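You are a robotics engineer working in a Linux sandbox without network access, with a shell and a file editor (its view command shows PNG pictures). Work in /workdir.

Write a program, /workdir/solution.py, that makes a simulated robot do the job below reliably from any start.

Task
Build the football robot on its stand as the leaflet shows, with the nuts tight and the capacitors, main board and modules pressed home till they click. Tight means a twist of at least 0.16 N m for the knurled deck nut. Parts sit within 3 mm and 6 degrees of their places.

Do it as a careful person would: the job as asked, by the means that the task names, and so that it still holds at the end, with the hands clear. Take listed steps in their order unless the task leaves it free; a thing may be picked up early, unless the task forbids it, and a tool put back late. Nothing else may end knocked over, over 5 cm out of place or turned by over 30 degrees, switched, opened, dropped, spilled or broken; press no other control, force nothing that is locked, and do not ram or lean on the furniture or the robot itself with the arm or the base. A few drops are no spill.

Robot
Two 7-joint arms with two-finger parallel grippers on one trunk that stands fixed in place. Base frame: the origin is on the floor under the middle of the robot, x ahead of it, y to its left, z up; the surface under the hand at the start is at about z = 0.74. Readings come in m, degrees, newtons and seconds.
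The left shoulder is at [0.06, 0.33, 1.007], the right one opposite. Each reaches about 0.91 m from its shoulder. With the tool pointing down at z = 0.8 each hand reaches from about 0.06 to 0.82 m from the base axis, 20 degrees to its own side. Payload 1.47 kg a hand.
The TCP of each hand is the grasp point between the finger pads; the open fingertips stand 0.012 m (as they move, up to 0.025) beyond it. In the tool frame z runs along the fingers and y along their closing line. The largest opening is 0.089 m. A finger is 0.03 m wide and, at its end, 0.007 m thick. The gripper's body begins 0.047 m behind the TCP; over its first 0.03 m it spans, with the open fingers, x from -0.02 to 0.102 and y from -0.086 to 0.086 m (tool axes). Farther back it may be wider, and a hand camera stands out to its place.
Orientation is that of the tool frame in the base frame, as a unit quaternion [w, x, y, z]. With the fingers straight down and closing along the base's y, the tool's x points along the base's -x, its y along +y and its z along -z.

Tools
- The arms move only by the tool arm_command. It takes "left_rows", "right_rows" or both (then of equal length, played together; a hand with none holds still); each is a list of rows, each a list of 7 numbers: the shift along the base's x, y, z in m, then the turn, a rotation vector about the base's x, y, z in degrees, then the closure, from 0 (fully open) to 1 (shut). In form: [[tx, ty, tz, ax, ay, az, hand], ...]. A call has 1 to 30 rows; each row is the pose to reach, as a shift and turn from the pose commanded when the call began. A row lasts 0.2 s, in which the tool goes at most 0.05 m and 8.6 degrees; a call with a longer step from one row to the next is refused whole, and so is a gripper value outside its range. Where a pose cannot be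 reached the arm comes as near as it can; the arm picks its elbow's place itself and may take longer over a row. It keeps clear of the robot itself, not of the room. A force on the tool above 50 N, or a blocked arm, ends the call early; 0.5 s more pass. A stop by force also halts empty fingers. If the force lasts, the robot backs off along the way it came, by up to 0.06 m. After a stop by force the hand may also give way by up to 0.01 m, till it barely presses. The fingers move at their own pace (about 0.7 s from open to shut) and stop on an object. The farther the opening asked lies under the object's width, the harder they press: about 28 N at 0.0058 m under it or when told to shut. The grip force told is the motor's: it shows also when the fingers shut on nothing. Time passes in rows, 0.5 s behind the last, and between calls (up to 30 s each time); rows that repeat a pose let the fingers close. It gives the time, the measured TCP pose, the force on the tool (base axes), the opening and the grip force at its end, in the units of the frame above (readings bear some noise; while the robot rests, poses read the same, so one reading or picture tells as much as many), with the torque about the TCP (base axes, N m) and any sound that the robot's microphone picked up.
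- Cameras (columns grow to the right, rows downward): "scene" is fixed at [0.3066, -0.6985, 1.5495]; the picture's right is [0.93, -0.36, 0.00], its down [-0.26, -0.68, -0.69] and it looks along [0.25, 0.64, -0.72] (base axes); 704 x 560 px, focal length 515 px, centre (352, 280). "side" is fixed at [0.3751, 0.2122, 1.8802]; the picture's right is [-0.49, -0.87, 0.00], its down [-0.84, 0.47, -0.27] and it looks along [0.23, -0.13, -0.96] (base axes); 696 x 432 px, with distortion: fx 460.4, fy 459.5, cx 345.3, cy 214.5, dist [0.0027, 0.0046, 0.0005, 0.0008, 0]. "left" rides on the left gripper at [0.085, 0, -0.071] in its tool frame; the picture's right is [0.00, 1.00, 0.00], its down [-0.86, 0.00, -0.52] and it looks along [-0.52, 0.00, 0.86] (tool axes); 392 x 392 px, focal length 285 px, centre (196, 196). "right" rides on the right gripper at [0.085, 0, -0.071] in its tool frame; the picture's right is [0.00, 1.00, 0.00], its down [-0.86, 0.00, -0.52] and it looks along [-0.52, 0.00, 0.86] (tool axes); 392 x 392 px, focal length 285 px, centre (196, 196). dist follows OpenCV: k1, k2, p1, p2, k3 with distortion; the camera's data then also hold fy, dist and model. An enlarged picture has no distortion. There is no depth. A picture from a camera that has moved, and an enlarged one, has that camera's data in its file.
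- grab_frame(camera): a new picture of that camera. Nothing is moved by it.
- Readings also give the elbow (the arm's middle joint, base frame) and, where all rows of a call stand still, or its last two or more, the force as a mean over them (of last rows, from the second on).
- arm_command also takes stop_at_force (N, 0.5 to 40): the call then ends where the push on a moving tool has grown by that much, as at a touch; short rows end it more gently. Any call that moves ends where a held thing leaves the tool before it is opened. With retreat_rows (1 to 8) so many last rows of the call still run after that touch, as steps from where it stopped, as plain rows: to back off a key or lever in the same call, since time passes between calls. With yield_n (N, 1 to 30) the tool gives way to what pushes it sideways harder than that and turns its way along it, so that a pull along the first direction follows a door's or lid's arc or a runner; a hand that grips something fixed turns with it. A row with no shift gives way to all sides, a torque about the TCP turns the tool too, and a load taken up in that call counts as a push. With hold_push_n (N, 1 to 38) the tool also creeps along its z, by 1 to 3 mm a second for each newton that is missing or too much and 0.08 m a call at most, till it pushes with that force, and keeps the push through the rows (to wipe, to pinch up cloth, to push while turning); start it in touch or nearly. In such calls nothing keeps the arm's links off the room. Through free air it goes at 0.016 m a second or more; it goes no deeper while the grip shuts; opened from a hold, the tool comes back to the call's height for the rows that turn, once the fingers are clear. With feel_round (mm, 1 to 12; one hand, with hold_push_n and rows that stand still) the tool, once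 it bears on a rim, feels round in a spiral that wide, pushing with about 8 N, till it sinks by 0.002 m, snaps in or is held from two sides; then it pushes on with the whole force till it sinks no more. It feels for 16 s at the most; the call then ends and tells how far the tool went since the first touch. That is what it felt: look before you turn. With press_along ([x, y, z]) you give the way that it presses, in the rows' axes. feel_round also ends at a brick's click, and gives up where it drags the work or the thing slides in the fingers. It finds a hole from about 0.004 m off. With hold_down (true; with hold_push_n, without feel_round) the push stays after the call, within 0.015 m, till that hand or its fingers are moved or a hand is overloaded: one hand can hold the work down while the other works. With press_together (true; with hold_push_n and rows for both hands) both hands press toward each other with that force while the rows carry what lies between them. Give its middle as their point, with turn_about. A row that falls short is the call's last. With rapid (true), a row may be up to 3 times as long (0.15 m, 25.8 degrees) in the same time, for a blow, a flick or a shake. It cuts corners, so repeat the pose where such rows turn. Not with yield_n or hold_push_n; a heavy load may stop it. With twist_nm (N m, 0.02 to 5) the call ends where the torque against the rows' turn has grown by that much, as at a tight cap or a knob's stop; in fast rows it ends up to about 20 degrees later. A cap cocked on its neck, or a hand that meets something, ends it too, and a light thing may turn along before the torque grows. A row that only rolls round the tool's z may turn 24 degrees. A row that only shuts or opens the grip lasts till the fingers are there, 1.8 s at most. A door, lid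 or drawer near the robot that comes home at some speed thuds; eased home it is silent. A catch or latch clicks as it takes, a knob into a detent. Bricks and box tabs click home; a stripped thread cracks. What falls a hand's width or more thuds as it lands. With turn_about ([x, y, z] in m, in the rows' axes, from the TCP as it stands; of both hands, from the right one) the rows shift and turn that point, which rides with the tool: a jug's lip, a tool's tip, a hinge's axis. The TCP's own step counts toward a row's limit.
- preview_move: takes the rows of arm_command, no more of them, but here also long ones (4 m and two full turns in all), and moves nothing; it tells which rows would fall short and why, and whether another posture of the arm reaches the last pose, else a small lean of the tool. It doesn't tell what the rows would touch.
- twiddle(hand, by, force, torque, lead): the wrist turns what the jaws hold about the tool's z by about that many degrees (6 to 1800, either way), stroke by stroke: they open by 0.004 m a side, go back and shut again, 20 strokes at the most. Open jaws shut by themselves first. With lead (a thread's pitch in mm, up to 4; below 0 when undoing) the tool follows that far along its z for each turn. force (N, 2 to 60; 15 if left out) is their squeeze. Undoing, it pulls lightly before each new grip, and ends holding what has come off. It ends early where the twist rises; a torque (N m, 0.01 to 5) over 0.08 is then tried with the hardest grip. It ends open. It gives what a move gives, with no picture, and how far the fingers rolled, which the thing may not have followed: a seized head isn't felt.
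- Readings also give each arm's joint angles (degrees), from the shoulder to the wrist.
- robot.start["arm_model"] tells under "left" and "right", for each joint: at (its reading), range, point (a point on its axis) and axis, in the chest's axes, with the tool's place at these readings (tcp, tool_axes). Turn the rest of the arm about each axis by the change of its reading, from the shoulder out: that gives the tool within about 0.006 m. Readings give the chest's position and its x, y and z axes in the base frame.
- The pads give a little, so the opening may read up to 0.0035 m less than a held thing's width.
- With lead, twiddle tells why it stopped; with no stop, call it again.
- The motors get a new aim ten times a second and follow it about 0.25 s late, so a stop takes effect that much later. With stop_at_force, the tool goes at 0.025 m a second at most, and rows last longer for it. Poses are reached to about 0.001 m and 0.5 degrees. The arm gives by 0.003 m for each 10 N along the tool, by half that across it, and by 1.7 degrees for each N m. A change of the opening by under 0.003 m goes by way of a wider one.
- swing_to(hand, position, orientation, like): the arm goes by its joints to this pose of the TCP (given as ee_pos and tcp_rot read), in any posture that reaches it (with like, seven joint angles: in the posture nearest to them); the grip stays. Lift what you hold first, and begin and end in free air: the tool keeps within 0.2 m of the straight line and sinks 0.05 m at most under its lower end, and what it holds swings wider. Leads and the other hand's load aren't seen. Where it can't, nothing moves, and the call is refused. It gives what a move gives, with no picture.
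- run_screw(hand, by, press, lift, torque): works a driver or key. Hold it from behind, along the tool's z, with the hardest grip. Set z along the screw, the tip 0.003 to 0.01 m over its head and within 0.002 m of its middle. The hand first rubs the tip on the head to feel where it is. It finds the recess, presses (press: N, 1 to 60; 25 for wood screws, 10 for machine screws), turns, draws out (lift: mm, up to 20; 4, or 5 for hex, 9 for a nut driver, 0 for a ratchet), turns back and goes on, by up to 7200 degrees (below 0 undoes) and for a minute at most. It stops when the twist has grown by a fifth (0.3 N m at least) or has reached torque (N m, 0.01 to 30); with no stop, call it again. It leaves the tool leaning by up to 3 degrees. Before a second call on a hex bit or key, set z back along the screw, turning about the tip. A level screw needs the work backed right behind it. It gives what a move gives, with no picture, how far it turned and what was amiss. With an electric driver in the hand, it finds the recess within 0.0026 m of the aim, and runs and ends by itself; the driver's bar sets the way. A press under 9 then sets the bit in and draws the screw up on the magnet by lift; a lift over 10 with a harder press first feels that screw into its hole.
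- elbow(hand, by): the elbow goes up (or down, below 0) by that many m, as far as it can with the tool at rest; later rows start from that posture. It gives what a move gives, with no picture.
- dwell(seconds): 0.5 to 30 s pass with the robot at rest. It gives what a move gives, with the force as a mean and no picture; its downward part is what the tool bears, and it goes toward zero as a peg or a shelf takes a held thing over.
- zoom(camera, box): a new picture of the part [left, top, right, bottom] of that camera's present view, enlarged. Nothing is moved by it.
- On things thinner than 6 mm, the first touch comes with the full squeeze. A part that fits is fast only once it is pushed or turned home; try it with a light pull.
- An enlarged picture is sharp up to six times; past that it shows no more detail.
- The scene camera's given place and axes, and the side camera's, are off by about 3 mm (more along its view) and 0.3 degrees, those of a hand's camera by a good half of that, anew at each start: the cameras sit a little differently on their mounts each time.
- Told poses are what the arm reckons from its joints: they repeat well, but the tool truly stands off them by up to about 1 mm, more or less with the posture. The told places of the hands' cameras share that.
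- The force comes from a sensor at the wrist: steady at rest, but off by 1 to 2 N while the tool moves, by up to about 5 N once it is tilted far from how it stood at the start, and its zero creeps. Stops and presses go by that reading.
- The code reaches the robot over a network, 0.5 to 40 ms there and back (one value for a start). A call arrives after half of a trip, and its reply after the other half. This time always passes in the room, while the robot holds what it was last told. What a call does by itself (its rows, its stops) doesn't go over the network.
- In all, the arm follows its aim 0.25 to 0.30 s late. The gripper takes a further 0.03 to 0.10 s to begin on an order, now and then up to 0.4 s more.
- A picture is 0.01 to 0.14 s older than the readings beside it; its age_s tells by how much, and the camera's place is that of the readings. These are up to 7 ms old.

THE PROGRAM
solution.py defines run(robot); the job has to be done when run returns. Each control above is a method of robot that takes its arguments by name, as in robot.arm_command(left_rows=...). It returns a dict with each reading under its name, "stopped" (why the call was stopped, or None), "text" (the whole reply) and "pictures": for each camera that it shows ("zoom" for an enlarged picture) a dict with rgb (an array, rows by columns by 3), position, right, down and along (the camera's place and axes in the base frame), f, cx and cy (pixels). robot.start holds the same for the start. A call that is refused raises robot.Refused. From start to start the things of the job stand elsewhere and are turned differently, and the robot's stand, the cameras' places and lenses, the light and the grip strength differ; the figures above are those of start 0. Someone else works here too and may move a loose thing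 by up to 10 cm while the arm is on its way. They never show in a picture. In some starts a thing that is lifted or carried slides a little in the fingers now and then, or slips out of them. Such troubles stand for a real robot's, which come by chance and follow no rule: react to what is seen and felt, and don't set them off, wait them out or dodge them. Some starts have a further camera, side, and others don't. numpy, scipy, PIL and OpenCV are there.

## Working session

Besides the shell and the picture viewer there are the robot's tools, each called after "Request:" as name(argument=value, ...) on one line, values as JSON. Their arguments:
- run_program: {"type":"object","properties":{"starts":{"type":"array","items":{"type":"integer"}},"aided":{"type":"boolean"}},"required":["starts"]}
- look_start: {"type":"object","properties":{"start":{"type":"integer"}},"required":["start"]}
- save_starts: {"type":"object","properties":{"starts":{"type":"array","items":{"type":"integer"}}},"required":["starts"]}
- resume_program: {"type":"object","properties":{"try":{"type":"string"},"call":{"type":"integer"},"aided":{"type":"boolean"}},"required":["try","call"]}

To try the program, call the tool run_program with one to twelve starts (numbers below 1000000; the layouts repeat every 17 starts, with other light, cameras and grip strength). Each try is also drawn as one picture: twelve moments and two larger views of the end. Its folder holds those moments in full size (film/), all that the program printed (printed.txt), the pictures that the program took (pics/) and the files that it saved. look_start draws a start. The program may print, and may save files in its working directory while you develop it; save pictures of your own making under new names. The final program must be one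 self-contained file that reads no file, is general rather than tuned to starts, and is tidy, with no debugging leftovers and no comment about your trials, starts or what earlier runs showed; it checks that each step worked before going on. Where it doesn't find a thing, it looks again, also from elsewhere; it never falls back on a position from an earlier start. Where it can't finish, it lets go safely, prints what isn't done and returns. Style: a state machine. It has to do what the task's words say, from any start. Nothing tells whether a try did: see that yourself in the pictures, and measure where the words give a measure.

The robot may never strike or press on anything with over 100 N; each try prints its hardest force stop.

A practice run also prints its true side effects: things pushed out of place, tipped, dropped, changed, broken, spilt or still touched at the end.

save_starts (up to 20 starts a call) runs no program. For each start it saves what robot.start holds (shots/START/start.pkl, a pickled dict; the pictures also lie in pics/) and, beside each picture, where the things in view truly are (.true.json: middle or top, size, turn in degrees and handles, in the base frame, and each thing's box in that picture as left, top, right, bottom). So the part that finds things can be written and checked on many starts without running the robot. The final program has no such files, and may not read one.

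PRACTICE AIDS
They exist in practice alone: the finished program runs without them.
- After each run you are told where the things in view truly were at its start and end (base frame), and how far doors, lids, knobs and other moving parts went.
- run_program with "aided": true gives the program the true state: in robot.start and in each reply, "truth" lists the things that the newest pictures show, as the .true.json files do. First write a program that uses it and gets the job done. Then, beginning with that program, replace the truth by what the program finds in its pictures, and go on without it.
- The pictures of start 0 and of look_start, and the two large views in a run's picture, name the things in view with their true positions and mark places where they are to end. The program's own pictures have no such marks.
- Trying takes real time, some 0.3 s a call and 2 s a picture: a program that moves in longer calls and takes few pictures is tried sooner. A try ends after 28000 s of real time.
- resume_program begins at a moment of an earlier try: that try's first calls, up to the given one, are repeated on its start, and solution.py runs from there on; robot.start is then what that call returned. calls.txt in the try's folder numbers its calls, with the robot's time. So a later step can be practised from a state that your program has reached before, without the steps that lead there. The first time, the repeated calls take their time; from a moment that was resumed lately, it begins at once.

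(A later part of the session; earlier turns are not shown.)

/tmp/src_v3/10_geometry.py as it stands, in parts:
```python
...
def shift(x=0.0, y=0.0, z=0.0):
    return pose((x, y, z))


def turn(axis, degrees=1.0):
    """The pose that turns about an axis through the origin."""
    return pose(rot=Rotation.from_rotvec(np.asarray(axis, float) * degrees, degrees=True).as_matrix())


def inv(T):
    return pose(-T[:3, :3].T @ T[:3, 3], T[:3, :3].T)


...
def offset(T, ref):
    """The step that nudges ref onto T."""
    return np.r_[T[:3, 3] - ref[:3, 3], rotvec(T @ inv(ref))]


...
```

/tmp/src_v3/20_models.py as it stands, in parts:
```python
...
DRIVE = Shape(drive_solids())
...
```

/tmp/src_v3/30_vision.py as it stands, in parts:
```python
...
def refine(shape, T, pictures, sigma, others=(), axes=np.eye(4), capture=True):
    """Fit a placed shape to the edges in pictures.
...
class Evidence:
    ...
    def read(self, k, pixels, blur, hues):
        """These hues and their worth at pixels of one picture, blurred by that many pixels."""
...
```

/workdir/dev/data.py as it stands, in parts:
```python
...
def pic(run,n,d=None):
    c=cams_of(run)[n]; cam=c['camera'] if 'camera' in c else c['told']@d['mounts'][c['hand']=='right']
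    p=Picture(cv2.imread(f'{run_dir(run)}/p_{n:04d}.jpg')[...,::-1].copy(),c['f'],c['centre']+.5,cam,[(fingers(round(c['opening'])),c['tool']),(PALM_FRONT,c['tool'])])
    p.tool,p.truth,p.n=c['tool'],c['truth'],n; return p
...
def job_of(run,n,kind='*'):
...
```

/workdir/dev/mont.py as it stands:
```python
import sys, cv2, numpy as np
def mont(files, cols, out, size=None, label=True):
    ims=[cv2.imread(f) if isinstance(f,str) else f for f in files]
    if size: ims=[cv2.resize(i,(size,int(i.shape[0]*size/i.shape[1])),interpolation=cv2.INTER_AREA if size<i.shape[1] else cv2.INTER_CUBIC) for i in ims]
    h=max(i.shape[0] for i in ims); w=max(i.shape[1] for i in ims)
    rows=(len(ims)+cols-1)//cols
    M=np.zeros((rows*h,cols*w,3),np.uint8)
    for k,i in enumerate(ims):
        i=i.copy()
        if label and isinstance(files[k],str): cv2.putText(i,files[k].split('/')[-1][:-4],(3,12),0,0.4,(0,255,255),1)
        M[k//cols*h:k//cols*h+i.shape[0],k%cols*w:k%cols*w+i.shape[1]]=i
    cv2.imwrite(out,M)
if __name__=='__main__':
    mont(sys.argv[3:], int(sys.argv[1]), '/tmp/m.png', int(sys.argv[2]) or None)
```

```bash
cd /workdir && grep -v -E " (held|over|hover|grip|chassis|deck|board) [0-9-]" runs/021_start9/log.txt | cut -c1-210 | awk '!/CHOOSE|PLAN |PICK|ALIGN|INSERT|VERIFY|PRESS/' | head -230
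```

```text
0 CALIBRATE solenoid t0 r0 tangle 37 60
    [array([ 0.3 , -1.48, -3.32]), array([0.27, 0.44, 0.29])]
4 SURVEY solenoid t4 r2 tangle 37 60
42 REVIEW solenoid t847 r85 tangle 29 56
    chassis [634.77 100.71 768.  ] -90.29480692736473
50 INSPECT solenoid t890 r142 tangle 55 34
    [555. -96. 754.] merit 1.44 borne 0.48 [truth-est [ 1.2  0.4 -0.4] tilt 0/1 yaw 97.0/97]
    left w26 lean 1>0 tilt 1>0 open 42 final True goal [618. 101. 768.]
     71 SLID 0.54
     79 down 2.69 [ 0.51 -0.24  2.7  -0.11 -0.33 -0.07] [-0.6  0.   0.3] True [] [ 236.  167. 1183.]
      ! 80 stopped in row 3 (left hand): it sank and bears again, or is held from two sides; the commanded pose is now the measured one
     80 felt 2.68 [-0.89  0.06  2.7   0.   -0.79  0.04] [ 0.29 -0.28  6.32] the left tool went since the first touch: [-0.0015, 0.0003, -0.0001]
     80 trouble the solenoid does not go in
80 RECOVER solenoid t1003 r234 tangle 50 48
     92 down 2.50 [ 0.39 -0.36  2.5  -0.   -0.02 -0.06] [-0.1  0.2  0.3] True [] [ 237.  171. 1186.]
      ! 93 stopped in row 3 (left hand): it sank and bears again, or is held from two sides; the commanded pose is now the measured one
     93 felt 2.28 [-0.81 -0.16  2.3  -0.1  -0.71  0.63] [ 0.13 -0.45  6.27] the left tool went since the first touch: [-0.0011, 0.0003, -0.0001]
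     96 sits solenoid 0.46 [-0.27  0.38  0.07  0.11 -0.01  0.35]
96 INSPECT dribbler t1058 r268 tangle 49 48
    [ 583. -400.  768.] merit 1.67 borne 0.69 [truth-est [ 0.3 -0.5 -0.8] tilt 0/0 yaw 6.0/-174]
    right w16 lean 0>0 tilt 0>0 open 32 final True goal [575. 100. 768.]
     125 down 0.06 [ 0.32  0.38  0.06  0.03  0.42 -0.23] [0.  0.1 1.1] True [] [ 216. -117. 1145.]
     128 sits dribbler 0.63 [ 0.68  0.51  0.24 -0.02 -0.64 -0.27]
128 INSPECT drive t1148 r342 tangle 43 59
    [471. 128. 759.] merit 1.49 borne 0.61 [truth-est [ 0.5 -1.1 -0.1] tilt 95/95 yaw 62.0/57]
    left w56.6 lean 35>47 tilt 95>13 open 67 final False goal [474. -49. 743.]
147 STAGE drive t1216 r399 tangle 13 49
     150 staged True [-1.8 -1.3  0.7] 740.19
152 INSPECT drive t1238 r416 tangle 49 49
    [472. -50. 769.] merit 1.60 borne 0.67 [truth-est [ 1.4 -0.1 -0.7] tilt 13/13 yaw -161.0/-161]
    left w36.4 lean 13>0 tilt 13>0 open 52 final True goal [676.  60. 768.]
     185 down 0.47 [-0.   -0.09  0.52  0.   -0.37 -0.02] [-0.1  0.2 -0.3] True [] [ 266.  141. 1110.]
     188 sits drive 0.62 [ 0.29  0.48  0.19  0.27 -0.04 -0.16]
188 INSPECT drive t1347 r508 tangle 53 42
    [422. 349. 759.] merit 1.45 borne 0.59 [truth-est [ 0.5 -0.4  0.3] tilt 95/95 yaw -109.0/-104]
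    left w56.6 lean 47>35 tilt 95>13 open 73 final False goal [470. -53. 743.]
      ! swing 198 left [-18.9, -28.0, -8.8, 124.4, -3.9, 83.3, -46.3]
     209 SLID 0.20
209 STAGE drive t1413 r569 tangle 29 42
     212 staged True [ 1.8 -1.  -0.7] 739.68
214 INSPECT drive t1436 r585 tangle 28 42
    [466. -61. 769.] merit 1.53 borne 0.63 [truth-est [ 0.  -1.2 -0.9] tilt 13/13 yaw 63.0/63]
    left w36.4 lean 13>0 tilt 13>0 open 52 final True goal [676. 141. 768.]
     243 down 0.65 [ 0.38  0.09  0.68  0.04 -0.16  0.11] [ 0.   0.  -0.2] True [] [ 324.  357. 1142.]
     246 sits drive 0.63 [ 0.35  0.52  0.34  0.14 -0.26 -0.15]
246 INSPECT drive t1542 r668 tangle 51 41
    [619. 477. 759.] merit 1.47 borne 0.59 [truth-est [ 0.  -0.6 -0.1] tilt 95/95 yaw -87.0/-83]
    left w56.6 lean 35>47 tilt 95>13 open 73 final False goal [622. 453. 743.]
262 STAGE drive t1601 r717 tangle 12 41
     266 staged True [-2.  -0.2  0.5] 739.86
268 INSPECT drive t1627 r736 tangle 12 41
    [622. 451. 768.] merit 1.52 borne 0.58 [truth-est [-0.1 -0.2 -0.4] tilt 13/13 yaw -100.0/-100]
    left w36.4 lean 13>0 tilt 13>0 open 52 final True goal [605.  51. 768.]
     295 down 0.18 [ 0.35 -0.21  0.21 -0.12  0.13  0.22] [ 0.1 -0.2 -0.3] True [] [ 278.  282. 1205.]
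     298 sits drive 0.61 [ 0.58 -0.15  0.15 -0.07 -0.18  0.28]
298 INSPECT drive t1723 r807 tangle 30 41
    [431. 650. 759.] merit 1.48 borne 0.60 [truth-est [-0.5 -0.8 -0.1] tilt 95/95 yaw -173.0/-174]
    left w56.6 lean 47>35 tilt 95>13 open 73 final False goal [624. 447. 743.]
317 STAGE drive t1788 r858 tangle 45 41
     321 staged True [ 1.1 -1.3 -0.6] 740.08
323 INSPECT drive t1814 r876 tangle 30 41
    [622. 451. 768.] merit 1.50 borne 0.56 [truth-est [ 0.2 -1.2 -0.4] tilt 13/14 yaw 120.0/120]
    left w36.4 lean 14>0 tilt 14>0 open 52 final True goal [605. 150. 768.]
     346 down 0.11 [ 0.09  0.14  0.08 -0.1  -0.12 -0.1 ] [-0.4 -0.1 -0.6] True [] [ 227.  248. 1240.]
     349 sits drive 0.58 [ 0.13  0.19  0.34  0.52 -0.07 -0.44]
349 INSPECT capacitor t1899 r937 tangle 31 41
    [ 546. -185.  765.] merit 1.68 borne 0.72 [truth-est [ 0.2 -0.6 -0.4] tilt 0/0 yaw 173.0/-176]
    right w22 lean 0>0 tilt 0>0 open 38 final False goal [462. -50. 740.]
367 STAGE capacitor t1968 r993 tangle 32 21
     370 staged True [-0.4  0.6  0.7] 740.15
372 INSPECT capacitor t1986 r1006 tangle 32 37
    [462. -50. 765.] merit 1.72 borne 0.76 [truth-est [ 1.  -0.1 -0.4] tilt 0/0 yaw 123.0/140]
    left w22 lean 0>0 tilt 0>0 open 38 final True goal [636.  67. 768.]
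      ! 401 heard: snap
     401 down 0.40 [-0.71 -0.2   0.39  0.03  0.13  0.22] [-1.2 -0.7 -1.1] True ['heard: snap'] [ 261.  220. 1197.]
     401 pressed 0.40 [-1.2 -0.7 -1.1]  ['heard: snap']
     404 sits capacitor 0.60 [-0.5   0.36  0.38  0.05  0.1   0.  ]
404 INSPECT capacitor t2077 r1074 tangle 30 19
    [ 485. -280.  765.] merit 1.68 borne 0.76 [truth-est [ 0.7 -0.8 -0.1] tilt 0/0 yaw -37.0/163]
    right w22 lean 0>0 tilt 0>0 open 38 final False goal [462. -50. 740.]
421 STAGE capacitor t2145 r1128 tangle 29 8
     424 staged True [-0.2  0.4  0.8] 739.86
426 INSPECT capacitor t2163 r1141 tangle 29 22
    [463. -49. 765.] merit 1.70 borne 0.75 [truth-est [ 0.1 -0.7 -0.3] tilt 0/0 yaw -42.0/20]
    left w22 lean 0>0 tilt 0>0 open 38 final True goal [637. 135. 768.]
      ! 451 heard: snap
     451 down 0.37 [-0.4  -0.43  0.37  0.2   0.07  0.41] [-1.1 -0.1 -0.7] True ['heard: snap'] [ 251.  239. 1216.]
     451 pressed 0.37 [-1.1 -0.1 -0.7]  ['heard: snap']
     454 sits capacitor 0.62 [-0.42  0.02  0.33  0.22  0.03  0.  ]
454 INSPECT sleeve t2249 r1205 tangle 28 22
    [783. -74. 778.] merit 1.83 borne 0.77 [truth-est [ 0.3 -0.5  0.1] tilt 0/0 yaw -85.0/77]
    right w12.9 lean 24>24 tilt 0>0 open 29 final False goal [464. -50. 740.]
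474 STAGE sleeve t2306 r1262 tangle 29 19
     477 staged True [-0.4  0.8  0.8] 740.27
479 INSPECT sleeve t2320 r1276 tangle 29 58
    [465. -49. 769.] merit 1.89 borne 0.83 [truth-est [ 0.5 -0.2 -0. ] tilt 0/0 yaw -134.0/-0]
    left w12.9 lean 0>0 tilt 0>0 open 29 final True goal [660. 101. 768.]
     505 down -0.03 [ 0.71 -0.12 -0.03  0.19 -0.15  0.08] [-1.7  0.7  2.9] False [] [ 274.  237. 1191.]
     508 sits sleeve 0.64 [ 0.1   0.36 -0.16  0.05  0.35  0.  ]
508 INSPECT sleeve t2406 r1352 tangle 25 39
    [ 787. -128.  777.] merit 1.83 borne 0.77 [truth-est [ 0.6 -0.8  0.6] tilt 0/0 yaw -85.0/-54]
    right w12.9 lean 24>24 tilt 0>0 open 29 final False goal [464. -50. 740.]
527 STAGE sleeve t2458 r1405 tangle 26 14
     530 staged True [-0.4  1.   0.8] 739.98
532 INSPECT sleeve t2470 r1418 tangle 26 42
    [466. -49. 769.] merit 1.89 borne 0.83 [truth-est [ 0.4 -0.7  0.2] tilt 0/0 yaw -114.0/100]
    left w12.9 lean 0>0 tilt 0>0 open 29 final True goal [645.  25. 768.]
     557 down 0.23 [ 0.52 -0.3   0.23 -0.11 -0.25 -0.18] [-2.5  0.   3.8] False [] [ 280.  221. 1176.]
     560 sits sleeve 0.72 [ 0.39  0.1  -0.06 -0.27  0.02  0.  ]
560 INSPECT sleeve t2541 r1487 tangle 26 16
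    [ 791. -183.  778.] merit 1.82 borne 0.75 [truth-est [0.7 0.2 0.4] tilt 0/0 yaw -85.0/116]
    right w12.9 lean 24>24 tilt 0>0 open 29 final False goal [464. -50. 740.]
575 STAGE sleeve t2580 r1537 tangle 22 28
     578 staged True [0.2 0.5 1.3] 739.79
580 INSPECT sleeve t2591 r1551 tangle 22 39
    [464. -49. 769.] merit 1.87 borne 0.82 [truth-est [0.1 0.1 0.2] tilt 0/0 yaw -26.0/-180]
    left w12.9 lean 0>0 tilt 0>0 open 29 final True goal [644. 177. 768.]
     608 down -0.24 [ 0.15  0.28 -0.24  0.01 -0.12  0.  ] [-0.1  0.3 -0.3] True [] [ 249.  240. 1218.]
     611 sits sleeve 0.52 [ 0.04  0.77 -0.37 -0.26 -0.12  0.  ]
611 REVIEW deck t2661 r1630 tangle 31 43
     619 sits solenoid 0.34 [-1.28  0.64 -0.68 -0.06 -0.02  0.01]
     619 sits dribbler 0.48 [-1.54  0.13  0.28 -0.12  0.86 -0.21]
     619 sits drive 0.54 [ 0.54  0.38 -1.04  0.38 -0.01  0.36]
     619 sits drive 0.53 [ 0.58  0.75 -0.6  -0.19 -0.15  0.42]
     619 sits drive 0.56 [ 0.33  0.49 -0.72  0.26 -0.25  0.31]
     619 sits drive 0.53 [ 0.14  1.35 -0.81  0.07  0.13  0.64]
     619 sits sleeve 0.54 [ 0.16  0.49 -0.93 -0.27 -0.05 -0.  ]
     619 sits sleeve 0.61 [ 0.03  0.62 -1.29  0.17  0.22  0.  ]
     619 sits sleeve 0.60 [ 0.23  1.17 -0.46  0.62 -0.46  0.  ]
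    chassis [634.59 100.43 768.  ] -89.9109996087614
619 INSPECT deck t2680 r1650 tangle 19 43
    [720. 298. 746.] merit 1.64 borne 0.66 [truth-est [ 0.  -0.3  0.5] tilt 0/0 yaw -84.0/-85]
    left w13.9 lean 0>0 tilt 0>0 open 30 final True goal [635. 100. 826.]
      ! 637 stopped in row 12 (left hand): the held thing left the tool; the commanded pose is now the measured one
     637 trouble stopped in row 12 (left hand): the held thing left the tool; the commanded pose is now the measured one
637 RECOVER deck t2710 r1692 tangle 41 43
638 INSPECT deck t2711 r1693 tangle 41 43
    [671. 279. 757.] merit 1.43 borne 0.48 [truth-est [-2.9 -2.4  3.8] tilt 10/8 yaw -67.0/-66]
653 INSPECT deck t2747 r1736 tangle 5 43
    [667. 277. 760.] merit 1.56 borne 0.61 [truth-est [ 0.7 -0.4  0.7] tilt 10/9 yaw -67.0/-67]
    left w13.9 lean 9>0 tilt 9>0 open 30 final True goal [635. 100. 826.]
     679 down 0.96 [ 0.64 -0.52  0.78  0.11 -0.37  0.05] [-0.3  0.  -0.5] True [] [ 252.  288. 1231.]
682 INSPECT nut t2810 r1797 tangle 20 43
    [ 485. -153.  747.] merit 1.65 borne 0.61 [truth-est [ 0.2 -1.  -0.2] tilt 0/0 yaw -178.0/148]
    left w22.6 lean 0>0 tilt 0>0 open 39 final True goal [660. 100. 828.]
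     708 down 6.86 [-0.53  0.1   6.86  0.14 -0.25 -0.28] [-0.3 -0.1 -0.4] True [] [ 268.  244. 1201.]
708 SCREW nut t2890 r1867 tangle 23 37
     709 twiddle 1200.00 4.37 fingers rolled: 1200.0 strokes: 7
      ! 710 stopped: the twist at the wrist rose to the torque asked for
     710 twiddle 2179.00 1.87 fingers rolled: 979.0 strokes: 8
     718 sits nut 0.69 [-0.16 -0.28 -0.04  0.37 -0.22 -0.  ]
718 INSPECT nut t3088 r2026 tangle 16 37
    [ 690. -242.  747.] merit 1.67 borne 0.62 [truth-est [ 0.4 -0.4  0.1] tilt 0/0 yaw -172.0/-113]
    right w22.6 lean 0>0 tilt 0>0 open 39 final True goal [643.  24. 828.]
      ! 736 stopped in row 10 (right hand): the held thing left the tool; the commanded pose is now the measured one
     736 trouble the nut has slipped out
736 RECOVER nut t3138 r2074 tangle 25 32
738 INSPECT nut t3141 r2077 tangle 25 32
    [ 702. -275.  747.] merit 1.55 borne 0.62 [truth-est [ 0.1 -0.4 -0.2] tilt 180/180 yaw -137.0/9]
746 INSPECT nut t3161 r2100 tangle 25 52
    [ 702. -275.  747.] merit 1.47 borne 0.58 [truth-est [ 0.1 -0.2  0. ] tilt 180/180 yaw -137.0/9]
    right w22.6 lean 36>60 tilt 180>84 open 39 final False goal [ 497. -107.  763.]
760 STAGE nut t3202 r2141 tangle 25 38
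      ! 761 heard: thud
      ! 761 stopped in row 11 (right hand): the held thing left the tool; the commanded pose is now the measured one
     761 trouble stopped in row 11 (right hand): the held thing left the tool; the commanded pose is now the measured one
761 RECOVER nut t3204 r2144 tangle 25 29
762 INSPECT nut t3205 r2145 tangle 25 29
    [ 633. -310.  748.] merit 1.73 borne 0.69 [truth-est [ 1.1 -1.1 -0.6] tilt 0/0 yaw 67.0/126]
776 INSPECT nut t3235 r2181 tangle 25 48
    [ 633. -310.  747.] merit 1.67 borne 0.63 [truth-est [ 0.7 -1.  -0.2] tilt 0/0 yaw 67.0/126]
    right w22.6 lean 0>0 tilt 0>0 open 39 final True goal [643.  24. 828.]
     804 down 6.81 [ 0.06 -0.34  6.81 -0.18 -0.07 -0.26] [-0.6  0.9  1.4] True [] [ 245. -129. 1126.]
804 SCREW nut t3291 r2241 tangle 25 56
     805 twiddle 1130.00 4.67 fingers rolled: 1130.0 strokes: 7
      ! 806 stopped: the twist at the wrist rose to the torque asked for
     806 twiddle 2160.00 2.77 fingers rolled: 1030.0 strokes: 8
     814 sits nut 0.72 [-0.43 -0.15  0.15  0.1   0.03  0.  ]
814 INSPECT nut t3526 r2409 tangle 25 26
    [ 658. -122.  752.] merit 1.38 borne 0.52 [truth-est [ 0.2 -0.5  0.2] tilt 90/90 yaw 151.0/-119]
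    right w22.6 lean 6>6 tilt 90>90 open 39 final False goal [ 501. -106.  751.]
832 STAGE nut t3563 r2456 tangle 25 18
     835 staged True [-0.6  1.8  1.3] 740.36
837 INSPECT nut t3575 r2469 tangle 25 16
    [500. -99. 752.] merit 1.43 borne 0.57 [truth-est [ 0.4 -0.1  0.1] tilt 90/90 yaw -150.0/89]
    right w22.6 lean 42>48 tilt 90>0 open 39 final False goal [ 498. -100.  744.]
855 STAGE nut t3616 r2521 tangle 25 30
     859 staged True [0.6 0.8 1.3] 743.31
861 INSPECT nut t3632 r2537 tangle 25 2
    [498. -99. 747.] merit 1.65 borne 0.61 [truth-est [ 0.  -0.5 -0.2] tilt 0/0 yaw -175.0/-63]
    left w22.6 lean 0>0 tilt 0>0 open 39 final True goal [646. 175. 828.]
871 INSPECT nut t3660 r2570 tangle 38 28
    [498. -99. 747.] merit 1.50 borne 0.57 [truth-est [ 0.  -0.6 -0. ] tilt 0/0 yaw -175.0/144]
    left w22.6 lean 0>0 tilt 0>0 open 39 final True goal [646. 175. 828.]
     900 down 6.77 [-0.09 -0.15  6.77 -0.06  0.09 -0.04] [ 0.8 -0.5  0.2] True [] [ 260.  306. 1226.]
900 SCREW nut t3734 r2643 tangle 14 47
     901 twiddle 990.00 4.17 fingers rolled: 990.0 strokes: 7
     902 twiddle 2070.00 1.87 fingers rolled: 1080.0 strokes: 7
      ! 903 stopped: the twist at the wrist rose to the torque asked for
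     903 twiddle 2179.00 1.27 fingers rolled: 109.0 strokes: 3
     911 sits nut 0.73 [ 0.11  0.14  0.08  0.01 -0.1   0.  ]
911 INSPECT board t3943 r2816 tangle 9 47
    [726. 503. 755.] merit 1.58 borne 0.64 
    left w22.1 lean 1>0 tilt 1>0 open 38 final True goal [607. 101. 828.]
      ! 936 heard: snap
     936 down 1.68 [-0.11 -0.69  1.67  0.04 -0.07 -0.19] [ 1.  -1.3 -0.6] True ['heard: snap'] [ 235.  271. 1240.]
     936 pressed 1.68 [ 1.  -1.3 -0.6]  ['heard: snap']
939 INSPECT gyro t3989 r2873 tangle 16 47
    [676. -42. 747.] merit 1.75 borne 0.74 
    right w22.8 lean 0>0 tilt 0>0 open 39 final True goal [606.  68. 842.]
     965 down 5.45 [ 0.16  0.58  5.45 -0.36 -0.19  0.06] [-0.2  1.6  1.6] True [] [ 221. -116. 1137.]
      ! 966 heard: snap
      ! 966 stopped in row 3 (right hand): it sank and bears again, or is held from two sides; the commanded pose is now the measured one
     966 felt 1.05 [ 0.06  0.28  1.05  0.04 -0.28  0.22] [-1.83  1.72  7.37] the right tool went since the first touch: [0.0, -0.0001, -0.0039]
     966 pressed 1.05 [-1.83  1.72  7.37]  ['heard: snap']
     969 sits gyro 0.74 [-0.02  0.51  0.28  0.51 -0.09  0.25]
969 INSPECT radio t4058 r2934 tangle 39 59
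    [ 696. -183.  748.] merit 1.73 borne 0.74 
    right w19.8 lean 0>0 tilt 0>0 open 36 final False goal [ 503. -100.  740.]
988 STAGE radio t4098 r2981 tangle 39 29
     992 staged True [-0.7  1.   1.4] 750.55
994 INSPECT radio t4127 r2996 tangle 39 33
    [ 504. -100.  748.] merit 1.79 borne 0.78 
    left w25.8 lean 1>0 tilt 1>0 open 42 final True goal [608. 134. 842.]
     1022 down 5.38 [ 0.39  0.33  5.38 -0.13  0.12 -0.1 ] [ 1.1 -0.6 -1.3] True [] [ 281.  394. 1196.]
      ! 1023 heard: snap
      ! 1023 stopped in row 3 (left hand): it sank and bears again, or is held from two sides; the commanded pose is now the measured one
     1023 felt 1.68 [ 0.39  0.33  1.68 -0.13 -0.05 -0.1 ] [-0.62  0.8   5.58] the left tool went since the first touch: [-0.0001, 0.0001, -0.0032]
     1023 pressed 1.68 [-0.62  0.8   5.58]  ['heard: snap']
     1026 sits radio 0.76 [ 0.16  0.8   0.78  0.22  0.05 -0.26]
```

```bash
cd /workdir && sed -n '/^969 INSPECT/,/^994 INSPECT/p' runs/021_start9/log.txt | cut -c1-200; sed -n '/^188 INSPECT/,/^214 INSPECT/p' runs/021_start9/log.txt | cut -c1-200;  sed -n '/^861 INSPECT/,/^871 INSPECT/p' runs/021_start9/log.txt | cut -c1-200; ls runs/021_start9/v_099* runs/021_start9/v_098* runs/021_start9/v_02[01]* runs/021_start9/v_087*; python dev/mont.py 4 390 runs/021_start9/v_098* runs/021_start9/v_099* runs/021_start9/v_02[01]* runs/021_start9/v_087*
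```

```text
969 INSPECT radio t4058 r2934 tangle 39 59
    [ 696. -183.  748.] merit 1.73 borne 0.74 
977 PLAN radio t4072 r2954 tangle 39 26
    right w19.8 lean 0>0 tilt 0>0 open 36 final False goal [ 503. -100.  740.]
977 PICK radio t4075 r2954 tangle 39 26
     981 hover 0.83 
     986 grip 19.50 19.80 [-0.53  1.18  0.97]
     988 held 0.66 [ 0.1  -0.08  0.05 -0.02  0.61  0.02] 0.67 [ 0.43 -0.08 -0.14 -0.04  1.8   0.02] 19.50
988 STAGE radio t4098 r2981 tangle 39 29
     991 held 0.69 [ 0.12 -0.01 -0.   -0.03  0.57  0.05] 0.69 [-0.05  0.01  0.24 -0.05  0.96  0.05] 19.50
     992 staged True [-0.7  1.   1.4] 750.55
994 INSPECT radio t4127 r2996 tangle 39 33
188 INSPECT drive t1347 r508 tangle 53 42
    [422. 349. 759.] merit 1.45 borne 0.59 [truth-est [ 0.5 -0.4  0.3] tilt 95/95 yaw -109.0/-104]
196 PLAN drive t1374 r532 tangle 142 42
    left w56.6 lean 47>35 tilt 95>13 open 73 final False goal [470. -53. 743.]
196 PICK drive t1376 r532 tangle 142 42
      ! swing 198 left [-18.9, -28.0, -8.8, 124.4, -3.9, 83.3, -46.3]
     202 hover 0.57 [truth-est [-0.3 -0.8 -0.2] tilt 95/95 yaw -109.0/-105]
     207 grip 56.90 56.60 [-2.48  0.15  0.91]
     209 held 0.13 [ 0.15 -0.02  0.23 -0.02 -0.37  0.05] 0.20 [-2.67 -0.14  2.94 -0.06 -3.57 -0.03] 56.90
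     209 SLID 0.20
209 STAGE drive t1413 r569 tangle 29 42
     211 held 0.21 [ 0.04 -0.01  0.03 -0.01  0.07  0.07] 0.22 [-0.76 -0.13 -0.3  -0.03 -0.89  0.05] 56.90
     212 staged True [ 1.8 -1.  -0.7] 739.68
214 INSPECT drive t1436 r585 tangle 28 42
861 INSPECT nut t3632 r2537 tangle 25 2
    [498. -99. 747.] merit 1.65 borne 0.61 [truth-est [ 0.  -0.5 -0.2] tilt 0/0 yaw -175.0/-63]
867 PLAN nut t3647 r2555 tangle 25 19
    left w22.6 lean 0>0 tilt 0>0 open 39 final True goal [646. 175. 828.]
867 PICK nut t3648 r2555 tangle 25 19
     871 hover 0.30 [truth-est [-0.6 -0.4 -0.1] tilt 0/0 yaw -175.0/144]
871 INSPECT nut t3660 r2570 tangle 38 28
runs/021_start9/v_0202_hover.jpg
runs/021_start9/v_0209_SLID.jpg
runs/021_start9/v_0209_held.jpg
runs/021_start9/v_0211_held.jpg
runs/021_start9/v_0871_hover.jpg
runs/021_start9/v_0981_hover.jpg
runs/021_start9/v_0988_held.jpg
runs/021_start9/v_0991_held.jpg
```

View /tmp/m.png

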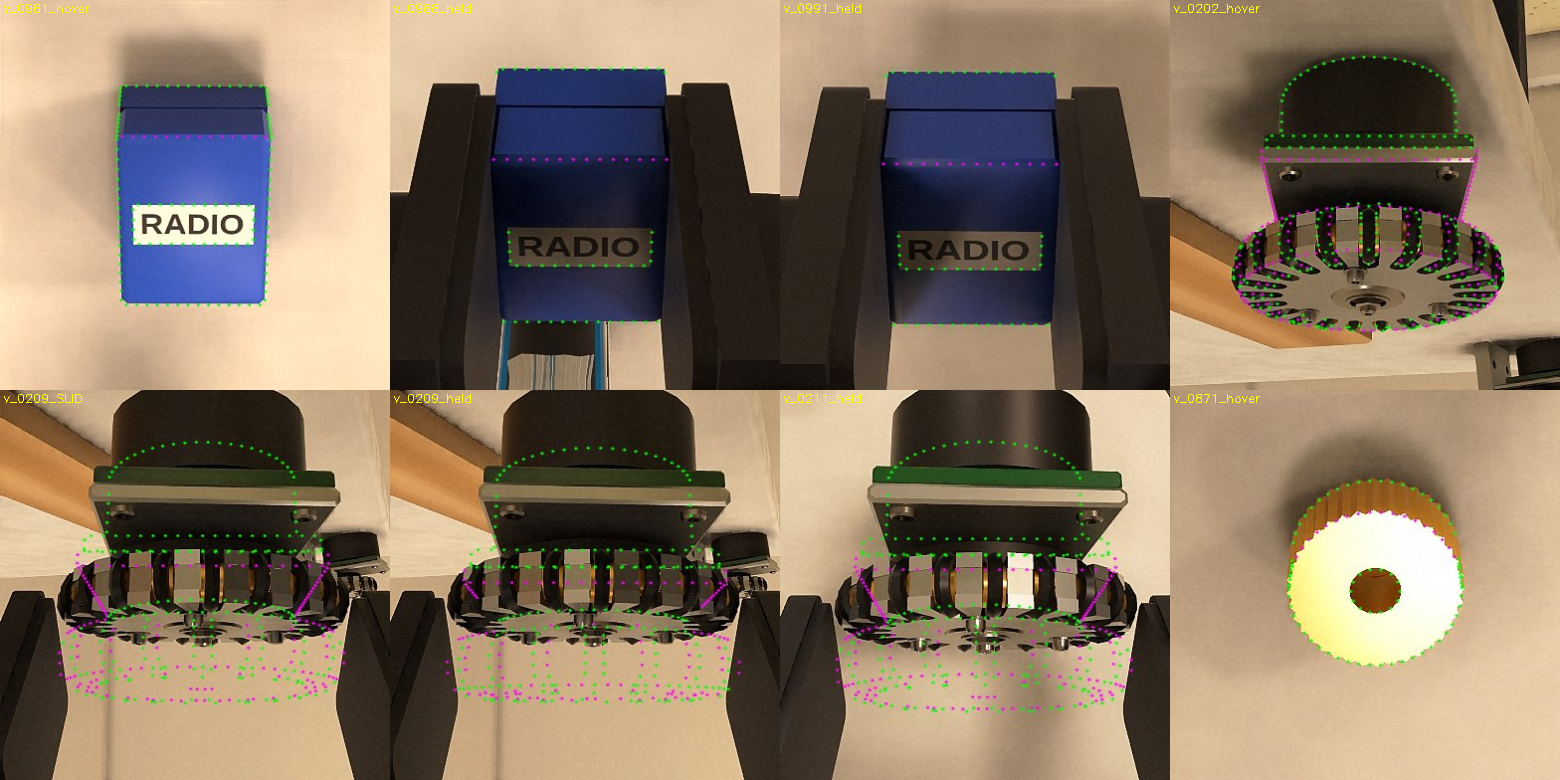

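```bash
cd /workdir && grep -h -B1 SLID runs/0{1[0-9],2[0-9]}*/log.txt | grep held | cut -c1-150; cat > /tmp/e.py <<'P'
exec(open('/workdir/dev/data.py').read())
job,d=job_of('021_start9',196,'PICK'); g=job.way.grip; held=inv(g.tool); sh=DRIVE
for n in (209,211):
    p=pic('021_start9',n); tool=p.tool; res=[]; t=time.time()
    for x in range(-5,21,5):
      for z in range(-5,21,5):
        for a in (-15,0,15):
            T,b=refine(sh,tool@shift(x,0,z)@turn(Y,a)@held,[p],(2,.4,2.5,.5,5,.5),(),tool); res.append((b,x,z,a,offset(inv(tool)@T@inv(held),np.eye(4))))
    res.sort(key=lambda r:-r[0]); print(n,'gravity in tool',-tool[2,:3],(time.time()-t)/len(res))
    for r in res[:6]: print('  ',r)
P
python /tmp/e.py
```

```text
     88 held 0.22 [ 0.15  0.09  0.08 -0.03 -0.18  0.1 ] 0.46 [ 1.38  0.07  2.75 -0.01  1.7   0.09] 26.00
     108 held 0.62 [-0.01  0.34  0.06  0.03 -0.6   0.03] 0.73 [-0.73  0.5   2.1   0.11 -0.36  0.06] 16.00
     292 held 0.40 [-0.54  0.22  0.34  0.03 -0.64  0.24] 0.56 [-1.88  0.49  2.6  -0.23 -0.11  0.29] 56.80
     368 held 0.59 [-0.33  0.03  0.09  0.27 -1.16  0.  ] 0.72 [-1.64 -0.04  2.52  0.77 -0.47  0.  ] 22.10
     398 held 0.60 [-0.94  0.05 -0.03  0.26 -1.23  0.  ] 0.73 [-2.16 -0.02  2.17  0.75 -0.58  0.  ] 22.10
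     535 held 0.47 [0.48 0.   0.3  0.07 1.21 0.17] 0.61 [ 0.41 -0.02  1.71  0.12  0.23  0.04] 13.90
     605 held 0.43 [ 1.12  0.38  0.36  0.03 -0.09  0.  ] 0.58 [ 0.5   0.51  1.53  0.03  0.97 -0.  ] 22.80
     415 held 0.50 [ 0.84  0.15  0.23 -0.   -0.08 -0.  ] 0.64 [ 0.5   0.15  0.83  0.05 -1.11  0.  ] 12.00
     71 held 0.37 [ 0.05 -0.   -0.28  0.01  0.98 -0.02] 0.54 [ 0.99 -0.03  1.44  0.    4.03  0.01] 26.10
     209 held 0.13 [ 0.15 -0.02  0.23 -0.02 -0.37  0.05] 0.20 [-2.67 -0.14  2.94 -0.06 -3.57 -0.03] 56.90
     1047 held 0.46 [-0.78  0.64 -0.37 -0.38 -0.16  0.06] 0.54 [-3.56  0.1   2.31 -0.01  0.1   0.07] 19.10
209 gravity in tool [ 0.74 -0.01  0.68] 0.09396213293075562
   (np.float64(0.5360704582254183), 10, 5, 0, array([9.  , 0.47, 9.16, 0.07, 0.22, 0.44]))
   (np.float64(0.5283506642610101), 10, 10, 0, array([ 8.64,  0.37,  9.68, -0.01,  0.03,  0.45]))
   (np.float64(0.5131288577390041), 5, 15, 0, array([ 8.02,  0.41, 10.58,  0.09, -0.32,  0.41]))
   (np.float64(0.5039721717592577), 5, 10, 0, array([ 8.22,  0.37, 10.26,  0.02, -0.24,  0.42]))
   (np.float64(0.4988571538036759), 10, 15, 0, array([ 8.17,  0.36, 10.35,  0.03, -0.18,  0.35]))
   (np.float64(0.44848075631865064), 10, 10, -15, array([ 7.09,  0.46, 12.11,  0.23, -0.79,  0.07]))
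211 gravity in tool [-0.62 -0.    0.78] 0.09726374237625687
   (np.float64(0.5335588965199418), 10, 5, 0, array([9.03, 0.37, 9.14, 0.07, 0.07, 0.49]))
   (np.float64(0.5301682219073288), 10, 10, 0, array([ 8.74,  0.33,  9.56,  0.04, -0.04,  0.5 ]))
   (np.float64(0.5017039641116612), 5, 15, 0, array([ 7.96,  0.43, 10.62,  0.08, -0.41,  0.44]))
   (np.float64(0.4873815656816221), 5, 10, 0, array([ 8.12,  0.37, 10.33,  0.06, -0.31,  0.41]))
   (np.float64(0.4863745704575142), 10, 15, 0, array([ 8.07,  0.32, 10.41,  0.04, -0.26,  0.37]))
   (np.float64(0.4435816423034452), 15, 5, 0, array([11.04,  0.04,  6.4 , -0.03,  1.34,  0.39]))
```

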